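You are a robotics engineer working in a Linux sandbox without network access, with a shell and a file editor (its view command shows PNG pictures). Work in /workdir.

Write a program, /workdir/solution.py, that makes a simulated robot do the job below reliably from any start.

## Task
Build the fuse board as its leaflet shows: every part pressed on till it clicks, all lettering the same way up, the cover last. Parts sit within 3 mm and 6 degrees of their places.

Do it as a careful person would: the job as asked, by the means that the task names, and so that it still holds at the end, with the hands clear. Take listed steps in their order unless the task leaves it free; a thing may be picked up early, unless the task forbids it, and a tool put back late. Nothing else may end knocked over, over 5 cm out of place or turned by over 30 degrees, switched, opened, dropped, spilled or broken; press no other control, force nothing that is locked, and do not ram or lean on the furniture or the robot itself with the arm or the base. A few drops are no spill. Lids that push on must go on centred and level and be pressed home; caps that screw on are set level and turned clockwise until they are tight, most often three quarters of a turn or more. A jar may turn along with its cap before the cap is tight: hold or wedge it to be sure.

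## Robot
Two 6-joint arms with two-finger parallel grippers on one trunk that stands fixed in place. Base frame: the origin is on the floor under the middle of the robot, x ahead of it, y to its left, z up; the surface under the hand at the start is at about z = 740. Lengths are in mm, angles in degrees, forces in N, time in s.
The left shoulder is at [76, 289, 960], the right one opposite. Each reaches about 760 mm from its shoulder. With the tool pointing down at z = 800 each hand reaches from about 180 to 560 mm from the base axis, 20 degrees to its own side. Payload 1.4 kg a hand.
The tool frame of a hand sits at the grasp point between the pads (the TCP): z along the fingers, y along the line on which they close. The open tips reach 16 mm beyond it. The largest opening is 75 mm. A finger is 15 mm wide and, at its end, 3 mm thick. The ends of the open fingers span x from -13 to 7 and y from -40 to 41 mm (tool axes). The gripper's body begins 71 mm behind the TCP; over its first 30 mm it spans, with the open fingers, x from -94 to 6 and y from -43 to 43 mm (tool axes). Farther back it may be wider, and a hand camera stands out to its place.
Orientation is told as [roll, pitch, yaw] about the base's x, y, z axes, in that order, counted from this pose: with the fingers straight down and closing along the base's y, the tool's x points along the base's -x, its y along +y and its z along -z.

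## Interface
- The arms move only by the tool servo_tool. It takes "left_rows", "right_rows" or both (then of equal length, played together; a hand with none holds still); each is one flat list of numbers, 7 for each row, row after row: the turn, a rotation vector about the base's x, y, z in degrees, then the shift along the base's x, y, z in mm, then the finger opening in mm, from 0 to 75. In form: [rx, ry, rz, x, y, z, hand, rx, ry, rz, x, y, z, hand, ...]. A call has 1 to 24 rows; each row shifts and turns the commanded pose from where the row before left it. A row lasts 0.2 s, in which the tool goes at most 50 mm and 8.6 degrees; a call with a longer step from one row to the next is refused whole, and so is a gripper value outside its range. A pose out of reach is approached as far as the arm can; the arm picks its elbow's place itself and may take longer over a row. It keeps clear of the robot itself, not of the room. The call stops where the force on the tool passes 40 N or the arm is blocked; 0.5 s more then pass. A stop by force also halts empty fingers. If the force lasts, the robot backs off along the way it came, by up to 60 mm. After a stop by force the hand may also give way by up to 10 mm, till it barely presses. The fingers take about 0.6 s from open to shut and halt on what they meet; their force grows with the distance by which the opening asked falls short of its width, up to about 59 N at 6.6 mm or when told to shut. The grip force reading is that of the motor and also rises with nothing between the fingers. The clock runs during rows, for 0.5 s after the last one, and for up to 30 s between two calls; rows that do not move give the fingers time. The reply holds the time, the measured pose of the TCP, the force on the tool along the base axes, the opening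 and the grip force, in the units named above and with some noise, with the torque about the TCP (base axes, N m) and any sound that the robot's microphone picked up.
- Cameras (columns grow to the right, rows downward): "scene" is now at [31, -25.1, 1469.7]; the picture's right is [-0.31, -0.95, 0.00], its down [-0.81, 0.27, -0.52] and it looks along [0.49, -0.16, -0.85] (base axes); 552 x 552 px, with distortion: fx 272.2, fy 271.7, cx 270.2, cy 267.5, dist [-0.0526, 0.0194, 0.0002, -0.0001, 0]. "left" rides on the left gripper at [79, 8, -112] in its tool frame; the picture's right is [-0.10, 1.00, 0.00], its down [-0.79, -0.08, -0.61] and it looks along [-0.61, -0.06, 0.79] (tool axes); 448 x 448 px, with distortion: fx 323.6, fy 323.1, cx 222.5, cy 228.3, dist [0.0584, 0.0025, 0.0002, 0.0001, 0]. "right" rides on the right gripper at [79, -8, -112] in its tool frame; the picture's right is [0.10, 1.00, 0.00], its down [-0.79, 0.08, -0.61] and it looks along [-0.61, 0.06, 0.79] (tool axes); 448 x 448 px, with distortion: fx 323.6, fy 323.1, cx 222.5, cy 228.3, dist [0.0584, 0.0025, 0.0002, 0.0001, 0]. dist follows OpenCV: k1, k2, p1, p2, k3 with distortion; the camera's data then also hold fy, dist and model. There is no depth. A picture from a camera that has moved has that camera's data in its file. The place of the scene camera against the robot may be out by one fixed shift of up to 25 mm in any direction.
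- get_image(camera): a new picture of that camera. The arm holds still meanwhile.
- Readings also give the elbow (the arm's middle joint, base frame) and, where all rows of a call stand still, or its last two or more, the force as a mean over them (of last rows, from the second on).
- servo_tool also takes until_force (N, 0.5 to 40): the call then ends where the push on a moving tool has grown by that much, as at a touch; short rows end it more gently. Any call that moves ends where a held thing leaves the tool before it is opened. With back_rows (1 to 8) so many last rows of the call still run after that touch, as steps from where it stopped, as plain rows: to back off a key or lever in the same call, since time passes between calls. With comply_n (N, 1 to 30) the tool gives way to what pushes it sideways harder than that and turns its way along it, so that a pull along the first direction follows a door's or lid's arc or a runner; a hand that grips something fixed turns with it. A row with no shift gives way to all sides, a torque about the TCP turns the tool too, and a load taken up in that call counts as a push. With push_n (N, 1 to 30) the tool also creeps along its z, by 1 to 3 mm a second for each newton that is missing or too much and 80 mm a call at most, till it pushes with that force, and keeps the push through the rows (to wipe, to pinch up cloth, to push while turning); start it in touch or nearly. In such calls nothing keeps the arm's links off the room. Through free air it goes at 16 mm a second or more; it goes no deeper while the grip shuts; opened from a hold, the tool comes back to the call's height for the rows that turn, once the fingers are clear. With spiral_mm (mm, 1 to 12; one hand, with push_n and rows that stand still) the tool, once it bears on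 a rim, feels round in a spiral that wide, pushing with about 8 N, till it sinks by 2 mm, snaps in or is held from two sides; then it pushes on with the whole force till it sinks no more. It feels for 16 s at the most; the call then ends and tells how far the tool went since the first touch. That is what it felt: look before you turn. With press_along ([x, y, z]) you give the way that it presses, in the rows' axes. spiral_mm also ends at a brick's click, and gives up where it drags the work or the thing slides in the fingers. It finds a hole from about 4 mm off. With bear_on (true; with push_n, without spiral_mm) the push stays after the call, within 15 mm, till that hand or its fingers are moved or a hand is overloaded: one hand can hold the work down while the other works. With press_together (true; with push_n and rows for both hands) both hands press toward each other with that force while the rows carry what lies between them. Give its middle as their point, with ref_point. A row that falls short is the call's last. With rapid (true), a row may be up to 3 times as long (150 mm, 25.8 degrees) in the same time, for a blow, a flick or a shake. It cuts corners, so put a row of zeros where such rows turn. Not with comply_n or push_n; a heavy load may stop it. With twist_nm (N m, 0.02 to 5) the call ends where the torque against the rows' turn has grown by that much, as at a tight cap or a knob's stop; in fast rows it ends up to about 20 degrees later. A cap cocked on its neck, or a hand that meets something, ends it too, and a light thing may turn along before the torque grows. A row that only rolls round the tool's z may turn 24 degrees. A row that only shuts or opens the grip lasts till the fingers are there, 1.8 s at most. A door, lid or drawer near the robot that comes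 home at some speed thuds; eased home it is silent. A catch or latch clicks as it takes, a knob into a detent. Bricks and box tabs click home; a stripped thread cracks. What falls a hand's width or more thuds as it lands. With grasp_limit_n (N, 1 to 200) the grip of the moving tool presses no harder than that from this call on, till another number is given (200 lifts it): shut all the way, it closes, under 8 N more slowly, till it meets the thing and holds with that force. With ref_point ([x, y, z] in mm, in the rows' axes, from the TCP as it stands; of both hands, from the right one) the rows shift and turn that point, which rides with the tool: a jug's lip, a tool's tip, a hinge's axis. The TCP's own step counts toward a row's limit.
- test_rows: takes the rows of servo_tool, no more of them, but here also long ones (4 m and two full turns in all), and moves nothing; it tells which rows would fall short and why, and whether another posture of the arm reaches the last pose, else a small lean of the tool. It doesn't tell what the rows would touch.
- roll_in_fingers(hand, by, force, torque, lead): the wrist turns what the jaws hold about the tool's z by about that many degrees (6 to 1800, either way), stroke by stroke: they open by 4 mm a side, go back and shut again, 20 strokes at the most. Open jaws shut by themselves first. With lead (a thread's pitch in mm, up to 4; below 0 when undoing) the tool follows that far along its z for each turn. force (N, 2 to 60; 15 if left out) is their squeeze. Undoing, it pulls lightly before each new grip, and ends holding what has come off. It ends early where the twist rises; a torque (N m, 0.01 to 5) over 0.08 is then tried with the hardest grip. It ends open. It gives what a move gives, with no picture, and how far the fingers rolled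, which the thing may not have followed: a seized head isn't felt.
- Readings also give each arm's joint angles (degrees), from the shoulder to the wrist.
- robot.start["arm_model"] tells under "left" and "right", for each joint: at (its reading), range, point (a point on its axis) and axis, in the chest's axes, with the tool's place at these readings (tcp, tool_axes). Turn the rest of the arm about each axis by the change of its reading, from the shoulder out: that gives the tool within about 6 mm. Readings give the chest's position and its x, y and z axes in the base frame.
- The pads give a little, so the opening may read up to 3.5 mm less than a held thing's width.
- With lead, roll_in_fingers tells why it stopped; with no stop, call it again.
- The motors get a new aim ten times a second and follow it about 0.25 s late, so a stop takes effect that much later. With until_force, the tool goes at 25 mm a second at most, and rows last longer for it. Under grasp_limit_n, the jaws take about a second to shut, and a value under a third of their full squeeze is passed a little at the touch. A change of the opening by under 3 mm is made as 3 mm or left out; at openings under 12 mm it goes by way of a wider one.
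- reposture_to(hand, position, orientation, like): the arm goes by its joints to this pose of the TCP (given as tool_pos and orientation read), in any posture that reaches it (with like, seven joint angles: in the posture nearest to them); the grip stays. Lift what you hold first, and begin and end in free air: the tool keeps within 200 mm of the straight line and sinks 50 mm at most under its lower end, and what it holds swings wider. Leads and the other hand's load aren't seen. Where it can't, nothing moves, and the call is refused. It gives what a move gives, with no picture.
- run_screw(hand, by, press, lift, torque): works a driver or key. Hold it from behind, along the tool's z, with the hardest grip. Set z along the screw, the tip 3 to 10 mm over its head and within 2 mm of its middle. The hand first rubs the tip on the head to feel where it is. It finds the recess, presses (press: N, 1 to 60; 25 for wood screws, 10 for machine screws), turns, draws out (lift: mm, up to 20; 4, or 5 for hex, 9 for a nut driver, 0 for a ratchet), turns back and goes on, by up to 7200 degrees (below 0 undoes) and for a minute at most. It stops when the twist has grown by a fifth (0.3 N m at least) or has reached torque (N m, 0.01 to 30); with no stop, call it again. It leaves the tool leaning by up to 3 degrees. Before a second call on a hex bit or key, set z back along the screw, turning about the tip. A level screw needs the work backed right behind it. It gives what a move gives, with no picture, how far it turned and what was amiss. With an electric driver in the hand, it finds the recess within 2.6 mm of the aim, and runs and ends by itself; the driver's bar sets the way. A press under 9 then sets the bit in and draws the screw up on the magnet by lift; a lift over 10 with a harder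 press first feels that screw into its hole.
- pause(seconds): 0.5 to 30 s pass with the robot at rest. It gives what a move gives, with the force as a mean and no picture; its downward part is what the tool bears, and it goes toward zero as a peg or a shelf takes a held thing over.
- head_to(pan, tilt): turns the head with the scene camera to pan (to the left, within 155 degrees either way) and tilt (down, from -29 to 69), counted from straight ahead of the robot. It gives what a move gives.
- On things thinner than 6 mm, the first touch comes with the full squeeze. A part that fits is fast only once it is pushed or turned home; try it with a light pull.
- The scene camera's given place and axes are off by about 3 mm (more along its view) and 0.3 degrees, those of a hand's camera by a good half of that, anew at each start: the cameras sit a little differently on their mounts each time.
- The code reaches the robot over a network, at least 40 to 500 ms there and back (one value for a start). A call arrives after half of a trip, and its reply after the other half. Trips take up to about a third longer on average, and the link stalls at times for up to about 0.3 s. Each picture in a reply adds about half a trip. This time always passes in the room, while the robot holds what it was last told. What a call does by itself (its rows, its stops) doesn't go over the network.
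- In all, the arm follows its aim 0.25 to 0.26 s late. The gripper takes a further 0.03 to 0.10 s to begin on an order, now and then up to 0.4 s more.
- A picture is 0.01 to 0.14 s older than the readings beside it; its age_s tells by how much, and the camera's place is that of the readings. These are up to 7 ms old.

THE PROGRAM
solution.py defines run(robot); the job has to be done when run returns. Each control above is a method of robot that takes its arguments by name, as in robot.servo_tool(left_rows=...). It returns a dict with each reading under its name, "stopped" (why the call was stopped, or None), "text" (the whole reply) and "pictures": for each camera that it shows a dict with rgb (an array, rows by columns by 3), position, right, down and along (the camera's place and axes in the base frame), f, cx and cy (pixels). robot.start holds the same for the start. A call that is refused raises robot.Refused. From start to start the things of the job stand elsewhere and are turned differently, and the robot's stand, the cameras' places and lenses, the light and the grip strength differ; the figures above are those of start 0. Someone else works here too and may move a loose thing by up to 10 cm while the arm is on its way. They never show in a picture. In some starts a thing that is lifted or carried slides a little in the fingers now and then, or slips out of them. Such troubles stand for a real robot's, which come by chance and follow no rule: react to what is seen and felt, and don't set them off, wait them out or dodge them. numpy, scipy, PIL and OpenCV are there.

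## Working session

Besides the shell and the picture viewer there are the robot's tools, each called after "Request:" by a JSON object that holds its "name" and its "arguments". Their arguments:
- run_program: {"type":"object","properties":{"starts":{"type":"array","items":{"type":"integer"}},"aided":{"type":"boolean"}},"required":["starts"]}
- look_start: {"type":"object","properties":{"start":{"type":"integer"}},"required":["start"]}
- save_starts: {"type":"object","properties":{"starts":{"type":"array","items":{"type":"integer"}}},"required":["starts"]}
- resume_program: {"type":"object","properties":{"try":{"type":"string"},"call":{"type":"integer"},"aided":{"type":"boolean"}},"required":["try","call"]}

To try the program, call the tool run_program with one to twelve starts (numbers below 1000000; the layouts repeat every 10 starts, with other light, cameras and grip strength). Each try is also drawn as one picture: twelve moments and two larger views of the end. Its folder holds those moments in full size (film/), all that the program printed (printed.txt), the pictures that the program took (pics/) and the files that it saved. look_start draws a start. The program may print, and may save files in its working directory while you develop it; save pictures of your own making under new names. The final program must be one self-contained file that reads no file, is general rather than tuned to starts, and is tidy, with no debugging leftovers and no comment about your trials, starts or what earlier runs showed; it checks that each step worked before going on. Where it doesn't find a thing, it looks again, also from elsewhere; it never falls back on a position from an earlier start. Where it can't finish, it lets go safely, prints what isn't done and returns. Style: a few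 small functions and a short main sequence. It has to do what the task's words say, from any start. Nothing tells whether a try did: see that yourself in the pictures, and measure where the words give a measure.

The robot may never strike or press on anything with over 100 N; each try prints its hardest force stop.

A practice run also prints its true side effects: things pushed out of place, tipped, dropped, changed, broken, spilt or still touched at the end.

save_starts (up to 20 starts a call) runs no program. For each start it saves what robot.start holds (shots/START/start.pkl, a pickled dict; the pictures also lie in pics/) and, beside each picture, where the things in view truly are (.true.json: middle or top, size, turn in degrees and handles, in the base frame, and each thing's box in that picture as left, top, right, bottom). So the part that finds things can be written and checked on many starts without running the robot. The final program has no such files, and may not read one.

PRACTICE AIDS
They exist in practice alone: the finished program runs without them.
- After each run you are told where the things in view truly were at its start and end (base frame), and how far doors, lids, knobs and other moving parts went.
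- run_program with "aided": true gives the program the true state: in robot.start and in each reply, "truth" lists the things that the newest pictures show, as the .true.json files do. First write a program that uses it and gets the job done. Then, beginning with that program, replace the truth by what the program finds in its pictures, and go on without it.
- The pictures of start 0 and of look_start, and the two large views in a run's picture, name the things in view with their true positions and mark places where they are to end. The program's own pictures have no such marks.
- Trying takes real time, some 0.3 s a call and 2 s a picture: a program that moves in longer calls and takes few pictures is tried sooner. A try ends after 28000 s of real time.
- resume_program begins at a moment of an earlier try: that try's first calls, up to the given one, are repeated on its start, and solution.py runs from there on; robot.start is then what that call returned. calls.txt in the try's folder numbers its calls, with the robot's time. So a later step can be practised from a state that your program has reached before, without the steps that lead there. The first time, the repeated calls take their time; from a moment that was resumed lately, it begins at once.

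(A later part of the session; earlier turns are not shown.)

```bash
cd /workdir; cat lib/vis.py; cat lib/arm1.py; cat lib/exp.py; cat lib/dbg.py
```

```text
import numpy as np, cv2, itertools
from kin import *
TABLE=740.
# colours as (log brightness, greenness, warmth)
COL=dict(table=(-.5,.16,.03),white=(0,0,.02),back=(-.7,0,-.03),rail=(-.55,.05,.15),black=(-1.8,0,0),grey=(-1.,0,-.03),
         yellow=(-.7,.45,.9),blue=(-.8,0,-.5),green=(-.9,.6,-.05),red=(-1.,-.5,.6),brass=(-.5,.25,.6))
CW=np.array([1,3.,1.5],np.float32)
def put(T,P): return P@T[:3,:3].T+T[:3,3]
def unit(v): return v/np.maximum(np.linalg.norm(v,axis=-1,keepdims=True),1e-9)
class Shape:
    def __init__(s,boxes,step):
        s.lo=np.array([[min(b[0]),min(b[1]),min(b[2])] for b in boxes],float)
        s.hi=np.array([[max(b[0]),max(b[1]),max(b[2])] for b in boxes],float)
        s.col=np.array([COL[b[3]] for b in boxes])
        P=[];D=[];B=[];S=[]
        for i,(lo,hi) in enumerate(zip(s.lo,s.hi)):
            for a in range(3):
                if hi[a]-lo[a]<4:continue
                n=max(1,int((hi[a]-lo[a])/step))
                b,c=(a+1)%3,(a+2)%3
                for sb,sc in itertools.product((0,1),(0,1)):
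                    if (sb==0 and hi[b]-lo[b]<.5) or (sc==0 and hi[c]-lo[c]<.5):continue
                    p=np.zeros((n,3));p[:,a]=lo[a]+1+(hi[a]-lo[a]-2)*(np.arange(n)+.5)/n
                    p[:,b]=(lo,hi)[sb][b];p[:,c]=(lo,hi)[sc][c]
                    sd=np.zeros(3);sd[b]=2*sb-1;sd[c]=2*sc-1
                    P.append(p);D+=[np.eye(3)[a]]*n;B+=[i]*n;S+=[sd]*n
        P=np.vstack(P);D=np.array(D)
        keep=~((P[:,None]>s.lo+.3)&(P[:,None]<s.hi-.3)).all(2).any(1)
        s.P,s.D,s.B,s.S=P[keep],D[keep],np.array(B)[keep],np.array(S)[keep]
        s.mid=(s.lo.min(0)+s.hi.max(0))/2
    def cast(s,T,rays,shrink=0):
        """rays from the origin of the frame in which the shape has pose T"""
        o=-T[:3,:3].T@T[:3,3];d=rays@T[:3,:3];d=1/np.where(abs(d)<1e-9,1e-9,d)
        d=d.T.astype(np.float32)[:,:,None]
        a=(s.lo+shrink-o).T.astype(np.float32)[:,None]*d;b=(s.hi-shrink-o).T.astype(np.float32)[:,None]*d
        near=np.minimum(a,b);t=near.max(0)
        t[(t>np.maximum(a,b).min(0))|(t<0)]=np.inf
        k=t.argmin(1);i=np.arange(len(rays));ax=near[:,i,k].argmax(0)
        n=T[:3,:3].T[ax]*-np.sign(d[ax,i,0])[:,None]
        return t[i,k],s.col[k],n
def sym(a): return (-a,a)
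def mirror(b,axis):
    c=list(b);c[axis]=(-b[axis][0],-b[axis][1]);return [b,tuple(c)]
def back_boxes(p):
    return [(sym(109),sym(81),(0,p['floor']),'back'),
      *mirror(((p['inx'],109),sym(81),(0,p['ledge']),'back'),0),*mirror((sym(109),(p['iny'],81),(0,p['ledge']),'back'),1),
      *mirror(((p['lx0'],p['lx1']),sym(p['ly1']),(p['ledge'],p['lip']),'back'),0),*mirror((sym(p['lx1']),(p['ly0'],p['ly1']),(p['ledge'],p['lip']),'back'),1),
      *mirror(((p['sx0'],p['sx1']),sym(p['sy']),(p['floor'],24),'back'),0),
      (sym(p['sx0']),sym(p['ry0']),(p['floor'],p['rz0']),'rail'),
      *mirror((sym(p['sx0']),(p['ry0'],p['ry1']),(p['floor'],p['rz']),'rail'),1),
      (sym(p['tx']),(p['ty0'],p['ty1']),(p['floor'],p['floor']+.2),'white'),
      *[b for x in (-p['hx'],p['hx']) for b in [
        ((x-p['hl']-p['ht'],x+p['hl']+p['ht']),(p['hy']+k*p['hw'],p['hy']+k*(p['hw']+p['ht'])),(p['floor'],p['hz']),'back') for k in(-1,1)]+[
        ((x+k*p['hl'],x+k*(p['hl']+p['ht'])),(p['hy']-p['hw']-p['ht'],p['hy']+p['hw']+p['ht']),(p['floor'],p['hz']),'back') for k in(-1,1)]]]
BACK=dict(floor=3.5,inx=101.5,iny=73.6,ledge=12,lx0=102.6,lx1=105.2,ly0=74.6,ly1=77.2,lip=17,sx0=91,sx1=100,sy=19.8,ry0=12.5,ry1=17.5,rz0=4.4,rz=10.8,tx=90,ty0=-63,ty1=-46,hx=44,hl=29,hw=7,ht=2,hy=59,hz=8.3)
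def module_boxes(p,w,col,band):
    x=w/2
    return [(sym(x),sym(41),(p['foot'],p['sh']),'white'),*mirror((sym(x),(p['gap'],41),(0,p['foot']),'white'),1),
      (sym(x-p['ni']),sym(p['ny']),(p['sh'],p['top']),'white'),
      (sym(x-p['bi']),(p['by0'],p['by1']),(p['top'],p['bz']),col),(sym(x-p['li']),(p['ly0'],p['ly1']),(p['bz'],76),col),
      (sym(x-p['si']),(p['sy0'],p['sy1']),(p['top'],p['top']+.2),band)]
MOD=dict(foot=5,sh=44,gap=18,ni=0,ny=22.5,top=66,bi=2.7,by0=-15.5,by1=-3.6,bz=69,li=3,ly0=-17.6,ly1=-12.7,si=2.6,sy0=14.2,sy1=20.2)
def bar_boxes(p,col):
    return [(sym(28),sym(6),(0,p['h']),col),(sym(p['x']),sym(p['y']),(p['h'],p['top']),'brass')]
BAR=dict(h=20,x=26,y=4,top=27)
def cover_boxes(p):
    return [*mirror((sym(109),(p['wy'],81),(p['h']-p['t'],p['h']),'white'),1),*mirror(((p['wx'],109),sym(81),(p['h']-p['t'],p['h']),'white'),0),
      *mirror((sym(109),(78.5,81),(0,p['h']),'white'),1),*mirror(((106.5,109),sym(81),(0,p['h']),'white'),0),
      *mirror((sym(p['rx']),(p['ry0'],p['ry1']),(p['h'],63),'grey'),1),*mirror(((p['ex0'],p['ex1']),sym(p['ey']),(p['h'],63),'grey'),0)]
COVER=dict(h=47,t=2.5,wy=23.2,wx=90.4,rx=29.2,ry0=50.5,ry1=55.6,ex0=99.6,ex1=104.6,ey=21.3)
FINGER=np.array([[(x,y,z) for z,xs,ys in part for x in xs for y in ys] for part in (
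   [(17,(-6,6),(0,3)),(-8,(-22,6),(0,7))],[(-8,(-22,6),(0,7)),(-66,(-62,6),(1,30))])],float)
class View:
    def __init__(s,pic,tool=None,width=75):
        s.K=np.array([[pic['f'],0,pic['cx']],[0,pic.get('fy',pic['f']),pic['cy']],[0,0,1]])
        h,w=pic['rgb'].shape[:2];s.size=np.array([w,h])
        mx,my=cv2.initUndistortRectifyMap(s.K,np.array(pic.get('dist',np.zeros(5)),float),None,s.K,(w,h),cv2.CV_32F)
        s.rgb=cv2.remap(np.ascontiguousarray(pic['rgb']),mx,my,cv2.INTER_CUBIC,borderMode=cv2.BORDER_REPLICATE)
        s.free=((mx>3)&(mx<w-4)&(my>3)&(my<h-4)).astype(np.uint8)
        u,_,vt=np.linalg.svd(np.column_stack([pic['right'],pic['down'],pic['along']]))
        s.T=pose(pic['position'],u@vt);s.tool=tool
        if tool is not None:
            s.free[325:]=0
            for k,part in itertools.product((-1,1),FINGER):
                uv=s.pix(put(inv(s.T)@tool,(part+(0,width/2,0))*(1,k,1)))
                cv2.fillConvexPoly(s.free,cv2.convexHull(np.int32(uv.round())),0)
        s.free=cv2.erode(s.free,np.ones((7,7),np.uint8))
        r,g,b=cv2.split(np.log(s.rgb.astype(np.float32)+10))
        s.F=cv2.merge([.3*r+.5*g+.2*b,g-(r+b)/2,(r-b)/2]);s.cache={}
    def pix(s,C): return C[...,:2]/C[...,2:]*s.K[[0,1],[0,1]]+s.K[:2,2]
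    def rays(s,uv): return unit(np.concatenate([(uv-s.K[:2,2])/s.K[[0,1],[0,1]],np.ones(uv.shape[:-1]+(1,))],-1))
    def seen(s,uv):
        i=np.clip(uv.round(),0,s.size-1).astype(int);return s.free[i[...,1],i[...,0]]>0
    def grad(s,blur):
        if blur not in s.cache:
            F=np.dstack([cv2.GaussianBlur(s.F[...,0],(0,0),blur),cv2.GaussianBlur(s.F[...,1:],(0,0),max(blur,1.2))])*CW
            s.cache[blur]=[cv2.Sobel(F,-1,*d,scale=max(blur,1)/8)*s.free[...,None] for d in((1,0),(0,1))]
        return s.cache[blur]
    def edges(s,shape,T,others=(),most=600,ground=True):
        """visible edge points of shape at T (base frame)"""
        W=inv(s.T);A=W@T;up=W[:3,2]
        C=put(A,shape.P);uv=s.pix(C)
        i=np.flatnonzero((C[:,2]>30)&s.seen(uv))
        dist=np.linalg.norm(C[i],axis=1)
        things=[(shape,A)]+[(o,W@U) for o,U in others]
        for o,U in things:
            ok=o.cast(U,unit(C[i]),.05)[0]>dist-.6;i=i[ok];dist=dist[ok]
        d=s.pix(C[i]+shape.D[i]@A[:3,:3].T)-uv[i];long=np.linalg.norm(d,axis=1);long=np.minimum(1,long/(np.median(long) if len(i) else 1));d=unit(d);n=np.column_stack([-d[:,1],d[:,0]])
        rays=s.rays(np.vstack([uv[i]+.3*n,uv[i]-.3*n]))
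        t=np.full(len(rays),np.inf);col=np.tile(COL['table'],(len(rays),1));nz=np.ones(len(rays));nrm=np.zeros((len(rays),3))
        for o,U in things:
            t1,c1,n1=o.cast(U,rays);k=t1<t
            t[k]=t1[k];col[k]=c1[k];nrm[k]=n1[k];nz[k]=n1[k]@up
        lit=col+np.outer(-.6*(1-np.clip(nz,0,1)),(1,0,0))
        m=len(i);step=(lit[:m]-lit[m:])*CW;hit=np.isfinite(t)
        outline=hit[:m]!=hit[m:]
        bend=(np.abs(nrm[:m]-nrm[m:]).sum(1)>.5)|(np.abs(np.minimum(t[:m],1e4)-np.minimum(t[m:],1e4))>4)
        sure=(abs(step[:,0])>.45)&~outline
        if not ground: step[outline]=0
        step[:,0]=np.where(sure,step[:,0],np.where(outline,.4,.3*bend+abs(step[:,0])))
        w=np.linalg.norm(step,axis=1)
        k=np.flatnonzero((w>.15)&(hit[:m]|hit[m:]))
        if len(k)>most:k=k[np.linspace(0,len(k)-1,most).astype(int)]
        return dict(i=i[k],P=shape.P[i[k]],n=n[k],step=unit(step[k]).astype(np.float32),sure=sure[k],w=np.minimum(w[k],.6)/.6*long[k])
    def answer(s,E,uv,blur,soft=.035):
        """how well the picture's gradient at uv (points, tries, 2) agrees with the edges E"""
        uv=uv.astype(np.float32)
        gx,gy=(cv2.remap(g,uv,None,cv2.INTER_LINEAR) for g in s.grad(blur))
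        n=E['n'].astype(np.float32)
        g=gx*n[:,0,None,None]+gy*n[:,1,None,None]
        g[~E['sure'],:,0]=abs(g[~E['sure'],:,0])
        raw=np.einsum('ijk,ik->ij',g,E['step'])
        return raw/np.sqrt(np.einsum('ijk,ijk->ij',gx,gx)+np.einsum('ijk,ijk->ij',gy,gy)+soft**2),raw
    def project(s,T,P): return s.pix(put(inv(s.T)@T,P))
def nudge(T,x,about):
    R=rot(x[3:]);return pose(about-R@about+x[:3],R)@T
def measure(v,E,T,reach,blur):
    uv=v.project(T,E['P']);t=np.arange(-reach,reach+.01,.5)
    a,raw=v.answer(E,uv[:,None]+t[:,None]*E['n'][:,None],blur)
    peak=(raw[:,1:-1]>=raw[:,:-2])&(raw[:,1:-1]>raw[:,2:])
    val=np.where(peak,(a*np.clip(raw/.08,0,2)**.3)[:,1:-1]*np.exp(-.5*(t[1:-1]/reach)**2),0)
    k=val.argmax(1)+1;i=np.arange(len(k))
    l,c,r=raw[i,k-1],raw[i,k],raw[i,k+1]
    off=t[k]+.25*np.clip((l-r)/np.minimum(l-2*c+r,-1e-6),-1,1)
    return uv+off[:,None]*E['n'],np.where(val.max(1)>.25,np.clip(a[i,k],0,1)**2,0)*E['w']
def refine(v,shape,T,prior,sigma,others=(),stages=((5,1.5),(3,1.),(2,.7),(2,.7)),ground=True):
    c=put(prior,shape.mid);info=np.eye(6)
    for reach,blur in stages:
        E=v.edges(shape,T,others,ground=ground)
        if len(E['P'])<12:return T,0.,None
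        goal,w=measure(v,E,T,reach,blur)
        for _ in range(4):
            res=lambda U:((v.project(U,E['P'])-goal)*E['n']).sum(1)
            r=res(T);m=put(T,shape.mid)
            J=np.column_stack([(res(nudge(T,e*.01,m))-r)/.01 for e in np.eye(6)])
            W=w/(1+(r/(.25*reach))**2)**2*min(1,80/len(r))*2
            d=np.r_[m-c,rotvec(T[:3,:3]@prior[:3,:3].T)]
            info=J.T@(J*W[:,None])+np.diag(1/np.square(sigma))
            T=nudge(T,-np.linalg.solve(info,J.T@(W*r)+d/np.square(sigma)),m)
    a=v.answer(E,v.project(T,E['P'])[:,None],1.)[0][:,0]
    return T,float(a@E['w']/(E['w'].sum()+5)),np.linalg.inv(info)
def sweep(v,shape,T,span,others=(),turns=(-4,0,4),scales=(.96,1,1.04),keep=3,ground=True):
    """poses near T, found by sliding the outline over the picture"""
    out=[];c=put(T,shape.mid);eye=v.T[:3,3]
    g=np.arange(-span,span+1,2.);grid=np.stack(np.meshgrid(g,g),-1).reshape(-1,2)
    E=v.edges(shape,T,others,most=160,ground=ground)
    if len(E['P'])<12:return []
    for turn,k in itertools.product(turns,scales):
        U=nudge(T,np.r_[(c-eye)*(k-1),0,0,turn],c)
        sc=E['w']@v.answer(E,v.project(U,E['P'])[:,None]+grid,1.5)[0]/E['w'].sum()
        img=sc.reshape(len(g),-1).astype(np.float32)
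        tops=np.flatnonzero((img>=cv2.dilate(img,np.ones((5,5)))).ravel())
        for j in tops[np.argsort(-sc[tops])[:2]]:
            uv=v.project(U,shape.mid);a,b=v.rays(np.array([uv,uv+grid[j]]))@v.T[:3,:3].T
            out.append((sc[j],grid[j],nudge(U,np.r_[0,0,0,np.degrees(np.cross(a,b))],eye)))
    out.sort(key=lambda o:-o[0]);best=[]
    for o in out:
        if all(np.abs(o[1]-b[1]).max()>3 for b in best):best.append(o)
    return [b[2] for b in best[:keep]]
def fit(v,shape,T,span=36,sigma=(20,20,12,4,4,8),others=(),ground=True,**kw):
    res=[refine(v,shape,U,T,sigma,others,ground=ground) for U in sweep(v,shape,T,span,others,ground=ground,**kw)]
    return max(res,key=lambda r:r[1],default=(T,0.,None))

def resting(shape,x,y,yaw,lie=None):
    R=rot((0,0,yaw))@(np.eye(3) if lie is None else rot(lie))
    z=min((np.vstack([shape.lo,shape.hi])@R.T)[:,2])
    c=R@shape.mid
    return pose((x-c[0],y-c[1],TABLE-z),R)
import numpy as np,pickle
from kin import *
from vis import View
LOG=[]
def gap(A,B): return np.linalg.norm(B[:3,3]-A[:3,3]),np.linalg.norm(rotvec(B[:3,:3]@A[:3,:3].T))
def blend(A,B,f): return pose(A[:3,3]+f*(B[:3,3]-A[:3,3]),rot(f*rotvec(B[:3,:3]@A[:3,:3].T))@A[:3,:3])
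class Arm:
    def __init__(s,robot,side):
        s.r=robot;s.side=side;s.take(robot.start);s.cmd=s.q.copy();s.w=min(75,s.width)
        s.half=np.array([.3,1.7,1.05,1.25,1.1,.9]);s.bias=np.array([.05,-.4,-.2,-.1,0,0.]);s.learn=True
    def take(s,r):
        s.last=r;s.T=readT(r,s.side);s.q=ik(s.side,s.T);s.width=r[s.side+'_width'];s.F=np.array(r[s.side+'_ft_force'])
        if s.q is None:s.q=q6(r,s.side)
    def send(s,cmds,w=None,tag='',**kw):
        if w is not None:s.w=w
        rows=[];A=fk(s.side,s.cmd)
        for c in cmds:
            B=fk(s.side,c);d,a=gap(A,B);n=int(max(d/48,a/8.3))+1
            rows+=[list(rotvec(B[:3,:3]@A[:3,:3].T)/n)+list((B[:3,3]-A[:3,3])/n)+[s.w]]*n;A=B
        for i in range(0,len(rows),24):
            r=s.r.servo_tool(**{s.side+'_rows':[float(v) for row in rows[i:i+24] for v in row]},**kw)
            if r['stopped']:print('STOPPED',r['stopped']);break
        q0=s.q;s.cmd=np.array(cmds[-1]);s.take(r)
        if 'now the measured' in r['text']:s.cmd=s.q.copy()
        LOG.append(dict(tag=tag,side=s.side,cmd=fk(s.side,s.cmd),qc=s.cmd.copy(),q=s.q.copy(),q0=q0,half=s.half.copy(),bias=s.bias.copy(),r={k:v for k,v in r.items() if k!='pictures'}))
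        return r
    def follow(s,qs,w=None,still=0,learn=True,**kw):
        at=s.q.copy();cmd=s.cmd.copy();cmds=[];way=np.zeros(6);q0=s.q
        qs=np.array(qs)
            d=q-at;go=abs(d)>.06
            new=np.where(go,np.sign(d),way)
            if k==0: cmds.append(np.where(go,at+s.bias+s.half*new*.8,cmd))
            way=new;at=np.where(go,q,at)
            cmd=np.where(go,q+s.bias+s.half*way,cmd);cmds.append(cmd)
        r=s.send(np.clip(cmds+[cmd]*still,LO+.5,HI-.5),w,**kw)
        LOG[-1]['goal']=qs[-1]
        if learn and not r['stopped']:
            err=np.clip(qs[-1]-s.q,-1,1)*(way!=0)
            s.bias+=.5*err;s.half=np.maximum(.1,s.half+.15*err*way)
        return r
    def line(s,T,w=None,step=15,turn=6,**kw):
        d,a=gap(s.T,T);n=int(max(d/step,a/turn))+1
        qs=[ik(s.side,blend(s.T,T,k/n)) for k in range(1,n+1)]
        return s.follow(qs,w,**kw)
    def go(s,T,w=None,**kw):
        assert margin(s.side,T)>1,('unreachable',T[:3,3],torpy(T[:3,:3]),ik(s.side,T))
        q=ik(s.side,T);d,a=gap(s.T,T);n=int(max(d/35,a/7,abs(q-s.q).max()/7))+1
        return s.follow([s.q+(q-s.q)*k/n for k in range(1,n+1)],w,**kw)
    def grip(s,w,n=1,**kw): return s.send([s.cmd]*n,w,**kw)
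    def pic(s,cam=None,tag='',**extra):
        cam=cam or s.side
        r=s.r.get_image(camera=cam);p=r['pictures'][cam]
        LOG.append(dict(tag=tag,side=s.side,cam=cam,pic=p,r={k:v for k,v in s.last.items() if k!='pictures'},truth=r.get('truth'),**extra))
        s.truth=r.get('truth')
        return View(p) if cam=='scene' else View(p,s.T,s.width)
def save(name='log.pkl'): pickle.dump(LOG,open(name,'wb'))
from arm1 import *
from vis import *
np.set_printoptions(precision=2,suppress=True,linewidth=170)
def flat(x,y,yaw): return pose((x,y,TABLE),rot((0,0,yaw)))
def up(T,h): return pose((0,0,h))@T
def show(n,T): print(n,T[:3,3],rotvec(T[:3,:3]))
def extra(r): return [l for l in r['text'].split('\n') if not l.startswith(('left_','right_','chest','head','time','left joints','right joints'))]
def true(r,name,near):
    c=[o for o in (r.get('truth') or []) if name in o['name']]
    return min(c,key=lambda o:np.hypot(o['centre'][0]-near[0],o['centre'][1]-near[1])) if c else None
def trel(A,name):
    r=A.r.get_image(camera=A.side)
    b=true(r,'back',(0,0));o=true(r,name,A.T[:3,3])
    return put(inv(flat(*b['centre'][:2],b['yaw'])),np.array(o['centre'])),o['yaw']-b['yaw'],o['tilt'],o['foot_top_z'],b['centre'],b['yaw'],b['tilt']
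def keep(A,**kw): pickle.dump(dict(cmd=A.cmd,half=A.half,bias=A.bias,w=A.w,**kw),open('/workdir/state.pkl','wb'))
def again(A):
    d=pickle.load(open('/workdir/state.pkl','rb'));A.cmd,A.half,A.bias,A.w=d['cmd'],d['half'],d['bias'],d['w'];return d
from vis import *
import pickle
np.set_printoptions(precision=2,suppress=True,linewidth=170)
def views(run,tag=None):
    L=pickle.load(open(f'runs/{run}/log.pkl','rb'));out=[]
    for e in L:
        if 'pic' in e and (tag is None or e['tag']==tag):
            if e['cam']=='scene':v=View(e['pic'])
            else:v=View(e['pic'],readT(e['r'],e['cam']),e['r'][e['cam']+'_width'])
            v.e=e;out.append(v)
    return out
def draw(v,items,k=2,crop=False,mask=True,text=''):
    im=(255*(v.rgb[...,::-1]/255.)**.75).astype(np.uint8)
    im=cv2.resize(im,None,fx=k,fy=k,interpolation=cv2.INTER_CUBIC)
    if mask:
        cs,_=cv2.findContours(cv2.resize(v.free,None,fx=k,fy=k,interpolation=cv2.INTER_NEAREST),cv2.RETR_LIST,cv2.CHAIN_APPROX_NONE);cv2.drawContours(im,cs,-1,(255,128,0),1)
    pts=[]
    for it in items:
        sh,T=it[:2];E=v.edges(sh,T,most=3000)
        uv=(v.project(T,E['P'])+.5)*k-.5;pts.append(uv)
        for p,su in zip(uv,E['sure']):cv2.circle(im,tuple(np.int32(p*16)),10,it[2] if len(it)>2 else (0,0,255) if su else (255,0,255),-1,cv2.LINE_AA,4)
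    if crop:
        p=np.vstack(pts);c=(p.min(0)+p.max(0))/2 if len(p) else v.size*k/2
        im=cv2.getRectSubPix(im,(crop,crop) if np.isscalar(crop) else crop,(float(int(c[0])),float(int(c[1]))))
    if v.tool is not None: im=im[::-1,::-1].copy()
    cv2.putText(im,text,(3,14),0,.5,(0,255,255),1)
    return im
def sheet(ims,cols,name='m.png'):
    H=max(i.shape[0] for i in ims);W=max(i.shape[1] for i in ims)
    ims=[cv2.copyMakeBorder(i,0,H-i.shape[0],0,W-i.shape[1],0) for i in ims]
    while len(ims)%cols: ims.append(np.zeros_like(ims[0]))
    cv2.imwrite(name,np.vstack([np.hstack(ims[i:i+cols]) for i in range(0,len(ims),cols)]))
def flat(x,y,yaw): return pose((x,y,TABLE),rot((0,0,yaw)))
```

```bash
cd /workdir; cat mont.py crop.py; ls runs/014_start4 runs/014_start4/pics runs/005_start4 runs/008_start7 runs/008_start7/pics; ls shots/3 shots/3/pics; cat lib/calib.py; cat solution.py
```

```text
import cv2,sys,numpy as np
def mont(files,out,cols=3,scale=1.0,rot=True,label=True):
    ims=[]
    for f in files:
        im=cv2.imread(f)
        if rot and 'scene' not in f: im=im[::-1,::-1].copy()
        im=cv2.resize(im,(int(448*scale),int(448*scale)),interpolation=cv2.INTER_CUBIC)
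        if label: cv2.putText(im,f.split('/')[-1][:-4],(3,14),0,0.5,(0,255,255),1)
        ims.append(im)
    while len(ims)%cols: ims.append(np.zeros_like(ims[0]))
    cv2.imwrite(out,np.vstack([np.hstack(ims[i:i+cols]) for i in range(0,len(ims),cols)]))
if __name__=='__main__':
    mont(sys.argv[4:],'m.png',int(sys.argv[1]),float(sys.argv[2]),int(sys.argv[3]))
import cv2,sys,numpy as np
# usage: crop.py scale cols file x0 y0 w h [file x0 y0 w h ...]  (coords in the upright picture)
k=float(sys.argv[1]);cols=int(sys.argv[2]);a=sys.argv[3:];ims=[]
for i in range(0,len(a),5):
    im=cv2.imread(a[i]); 
    if 'scene' not in a[i]: im=im[::-1,::-1]
    x,y,w,h=map(int,a[i+1:i+5]);im=im[y:y+h,x:x+w].astype(float)
    im=(255*(im/np.percentile(im,99.7)).clip(0,1)**0.8).astype(np.uint8)
    ims.append(cv2.resize(im,None,fx=k,fy=k,interpolation=cv2.INTER_CUBIC))
H=max(i.shape[0] for i in ims);W=max(i.shape[1] for i in ims)
ims=[cv2.copyMakeBorder(i,0,H-i.shape[0],0,W-i.shape[1],0) for i in ims]
while len(ims)%cols: ims.append(np.zeros_like(ims[0]))
cv2.imwrite('m.png',np.vstack([np.hstack(ims[i:i+cols]) for i in range(0,len(ims),cols)]))
runs/005_start4:
calls.txt
film
film.png
log.pkl
pics
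printed.txt
solution.py

runs/008_start7:
calls.txt
film
film.png
log.pkl
pics
printed.txt
solution.py

runs/008_start7/pics:
000_left.json
000_left.png
000_right.json
000_right.png
000_scene.json
000_scene.png

runs/014_start4:
calls.txt
film
film.png
log.pkl
pics
printed.txt
solution.py

runs/014_start4/pics:
000_left.json
000_left.png
000_right.json
000_right.png
000_scene.json
000_scene.png
005_right.json
005_right.png
007_right.json
007_right.png
013_right.json
013_right.png
020_right.json
020_right.png
shots/3:
pics
start.pkl

shots/3/pics:
000_left.json
000_left.png
000_left.true.json
000_right.json
000_right.png
000_right.true.json
000_scene.json
000_scene.png
000_scene.true.json
from dbg import *
def calibrate(make,p,obs,step,fixed=(),rounds=((4,1.2),(3,1),(3,1),(2,.7),(2,.7),(2,.7),(1.5,.6),(1.5,.6)),psig=3.):
    """obs: list of [view,T,args]"""
    p=dict(p);p0=dict(p);names=[k for k in p if k not in fixed];m=len(names)
    for reach,blur in rounds:
        H=np.eye(m)/psig**2;g=np.array([p[k]-p0[k] for k in names])/psig**2;rs=[]
        for o in obs:
            v,T,args=o[:3]
            sh=Shape(make(p,*args),step)
            T,sc,_=refine(v,sh,T,T,(20,20,20,8,8,8),stages=((reach,blur),));o[1]=T
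            E=v.edges(sh,T,most=3000);goal,w=measure(v,E,T,reach,blur)
            res=lambda U,P:((v.project(U,P)-goal)*E['n']).sum(1)
            r=res(T,E['P']);c=put(T,sh.mid)
            Jp=np.column_stack([(res(nudge(T,e*.01,c),E['P'])-r)/.01 for e in np.eye(6)])
            Jq=[];B=sh.B[E['i']];S=sh.S[E['i']]
            for k in names:
                q=dict(p);q[k]+=.01;bx=make(q,*args)
                lo=np.array([[min(x) for x in b[:3]] for b in bx]);hi=np.array([[max(x) for x in b[:3]] for b in bx])
                dP=np.where(S>0,(hi-sh.hi)[B],np.where(S<0,(lo-sh.lo)[B],0))
                Jq.append((res(T,E['P']+dP)-r)/.01)
            Jq=np.array(Jq).T;W=w/(1+(r/(.4*reach))**2)**2
            A=Jp.T@(Jp*W[:,None])+np.eye(6)*.01;Bm=Jp.T@(Jq*W[:,None])
            H+=Jq.T@(Jq*W[:,None])-Bm.T@np.linalg.solve(A,Bm);g+=Jq.T@(W*r)-Bm.T@np.linalg.solve(A,Jp.T@(W*r))
            rs.append((sc,np.sqrt((W*r*r).sum()/W.sum())))
        d=-np.linalg.solve(H,g)
        for k,x in zip(names,d):p[k]+=1.3*x
        print(np.mean(rs,0),np.abs(d).max())
    print({k:round(float(x),1) for k,x in p.items()});print(dict(zip(names,np.sqrt(np.diag(np.linalg.inv(H))).round(2).tolist())))
    return p
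import sys;sys.path.insert(0,'/workdir/lib')
from exp import *
def run(robot):
  try:
    L=Arm(robot,'left');R=Arm(robot,'right')
    L.go(pose([250,420,1000],rpy(0,0,30)))
    back=Shape(back_boxes(BACK),4)
    B=flat(369,-137,-93)
    G=pose((0,0,21),rpy(0,0,180))
    R.go(up(B@G,110),w=52);R.line(up(B@G,60))
    for h in (25,10):
        v=R.pic(tag='back');B,sc,_=fit(v,back,B,span=30 if h==25 else 6);show('B %.2f'%sc,B)
        R.line(up(B@G,h),step=10)
    R.line(up(B@G,-2),step=5);print(R.T[:3,3],(B@G)[:3,3],R.F)
    r=R.grip(0);print(R.width,R.F,r['right_grip_force'])
    T0=R.T.copy()
    R.line(up(R.T,25));print(R.T[:3,3]-T0[:3,3],R.F,R.cmd-R.q);R.pic(tag='heldback');print(true(dict(truth=R.truth),'back',(0,0)))
    U=pose(T0[:3,3]+(-52,-10,0),rot((0,0,35))@T0[:3,:3])
    R.line(up(U,25));R.line(up(U,-3));R.grip(52);R.line(up(R.T,100));R.pic(tag='back')
    T=pose([350,-250,950],rpy(0,0,20))
    r=robot.reposture_to(hand='right',position=[350.,-250.,950.],orientation=[0.,0.,20.]);R.take(r);print(extra(r),R.T[:3,3],ik('right',T)-R.q,R.F)
    R.cmd=ik('right',T)
    for d in (3,-3,3):
        R.send([ik('right',T)+d]*3);print(R.cmd-R.q,R.F,R.last['right_wrist_torque'],R.last.get('right_mean force'))
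        W=np.r_[R.last['right_mean force'],np.array(R.last['right_wrist_torque'])*1000]
        print('   torque',jac('right',R.q).T@W/1000,'K',jac('right',R.q).T@W/1000/np.radians(R.q-R.cmd))
  finally: save()
```

View /workdir/start0/pics/000_scene.png

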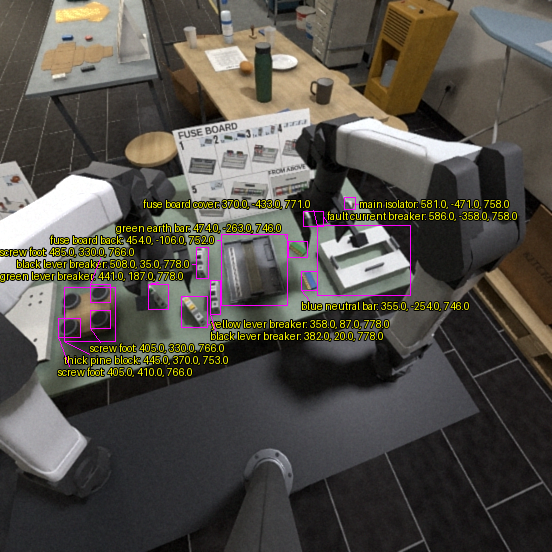

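```bash
cd /workdir; df -h . | tail -1; cat runs/014_start4/calls.txt | head -30 | cut -c1-200; cat runs/014_start4/pics/005_right.json; python3 - <<'E'
import pickle
L=pickle.load(open('runs/014_start4/log.pkl','rb'))
print(L[5]['r']['text']); print(L[5]['r'].keys())
s=pickle.load(open('shots/3/start.pkl','rb'));print(s.keys());print({k:v for k,v in s['pictures']['right'].items() if k!='rgb'})
E
```

```text
/dev/vda        252G  1.7G   80G   3% /
1 2.0 s servo_tool
2 5.7 s servo_tool
3 7.5 s servo_tool
4 7.9 s get_image
5 10.2 s servo_tool
6 10.6 s get_image
7 12.5 s servo_tool
8 14.2 s servo_tool
9 15.6 s servo_tool
10 17.1 s servo_tool
11 17.4 s get_image
12 19.8 s servo_tool
13 21.3 s servo_tool
14 22.5 s servo_tool
15 25.0 s servo_tool
16 25.3 s get_image
17 27.0 s reposture_to
18 28.7 s servo_tool
19 30.5 s servo_tool
20 32.3 s servo_tool
{"position": [374.6, -215.9, 933.6], "right": [-0.9984, -0.0574, -0.0077], "down": [-0.05, 0.7878, 0.6139], "along": [-0.0292, 0.6132, -0.7894], "f": 323.6, "cx": 222.5, "cy": 228.3, "fy": 323.1, "dist": [0.0584, 0.0025, 0.0002, 0.0001, 0], "model": "radial", "age_s": 0.046}time: 10.2
left_tool_pos: [249.7, 420.3, 1005.0]
left_orientation: [0.2, -1.2, 30.0]
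left_ft_force: [1.3, 0.6, -3.6]
left_wrist_torque: [0.06, -0.1, -0.08]
left_width: 75.0
left_grip_force: 0.0
left_joint angles: [-31.9, -1.7, 0.0, 100.4, 80.1, 90.1, -1.9]
left_elbow: [70.9, 307.1, 1224.1]
right_tool_pos: [365.4, -142.7, 782.0]
right_orientation: [-0.3, 1.7, 84.8]
right_ft_force: [1.2, 0.1, 4.1]
right_wrist_torque: [0.04, 0.06, 0.13]
right_width: 51.9
right_grip_force: 0.0
right_joint angles: [33.7, 35.4, 0.0, 106.0, 39.5, 91.5, -51.1]
right_elbow: [204.0, -204.0, 1175.0]
right joints allow a turn about the tool's z of: [180.0, -60.0]
chest position: [-0.1, 0.1, 959.9]
chest axes: [[1.0, 0.0, 0.0], [0.0, 1.0, 0.0], [0.0, 0.0, 1.0]]
head pan, tilt: [-24.0, 63.6]
dict_keys(['stopped', 'text', 'time', 'left_tool_pos', 'left_orientation', 'left_ft_force', 'left_wrist_torque', 'left_width', 'left_grip_force', 'left_joint angles', 'left_elbow', 'right_tool_pos', 'right_orientation', 'right_ft_force', 'right_wrist_torque', 'right_width', 'right_grip_force', 'right_joint angles', 'right_elbow', "right joints allow a turn about the tool's z of", 'chest position', 'chest axes', 'head pan, tilt', 'truth'])
dict_keys(['stopped', 'text', 'time', 'left_tool_pos', 'left_orientation', 'left_ft_force', 'left_wrist_torque', 'left_width', 'left_grip_force', 'left_joint angles', 'left_elbow', 'right_tool_pos', 'right_orientation', 'right_ft_force', 'right_wrist_torque', 'right_width', 'right_grip_force', 'right_joint angles', 'right_elbow', 'chest position', 'chest axes', 'head pan, tilt', 'pictures', 'arm_model'])
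{'position': array([ 216.4, -272.7, 1132. ]), 'right': array([-0.1019,  0.9948,  0.0053]), 'down': array([0.7778, 0.0763, 0.6238]), 'along': array([ 0.6202,  0.0677, -0.7815]), 'f': 323.6, 'cx': 222.5, 'cy': 228.3, 'fy': 323.1, 'dist': array([0.0584, 0.0025, 0.0002, 0.0001, 0.    ]), 'model': 'radial', 'age_s': 0.096}
```

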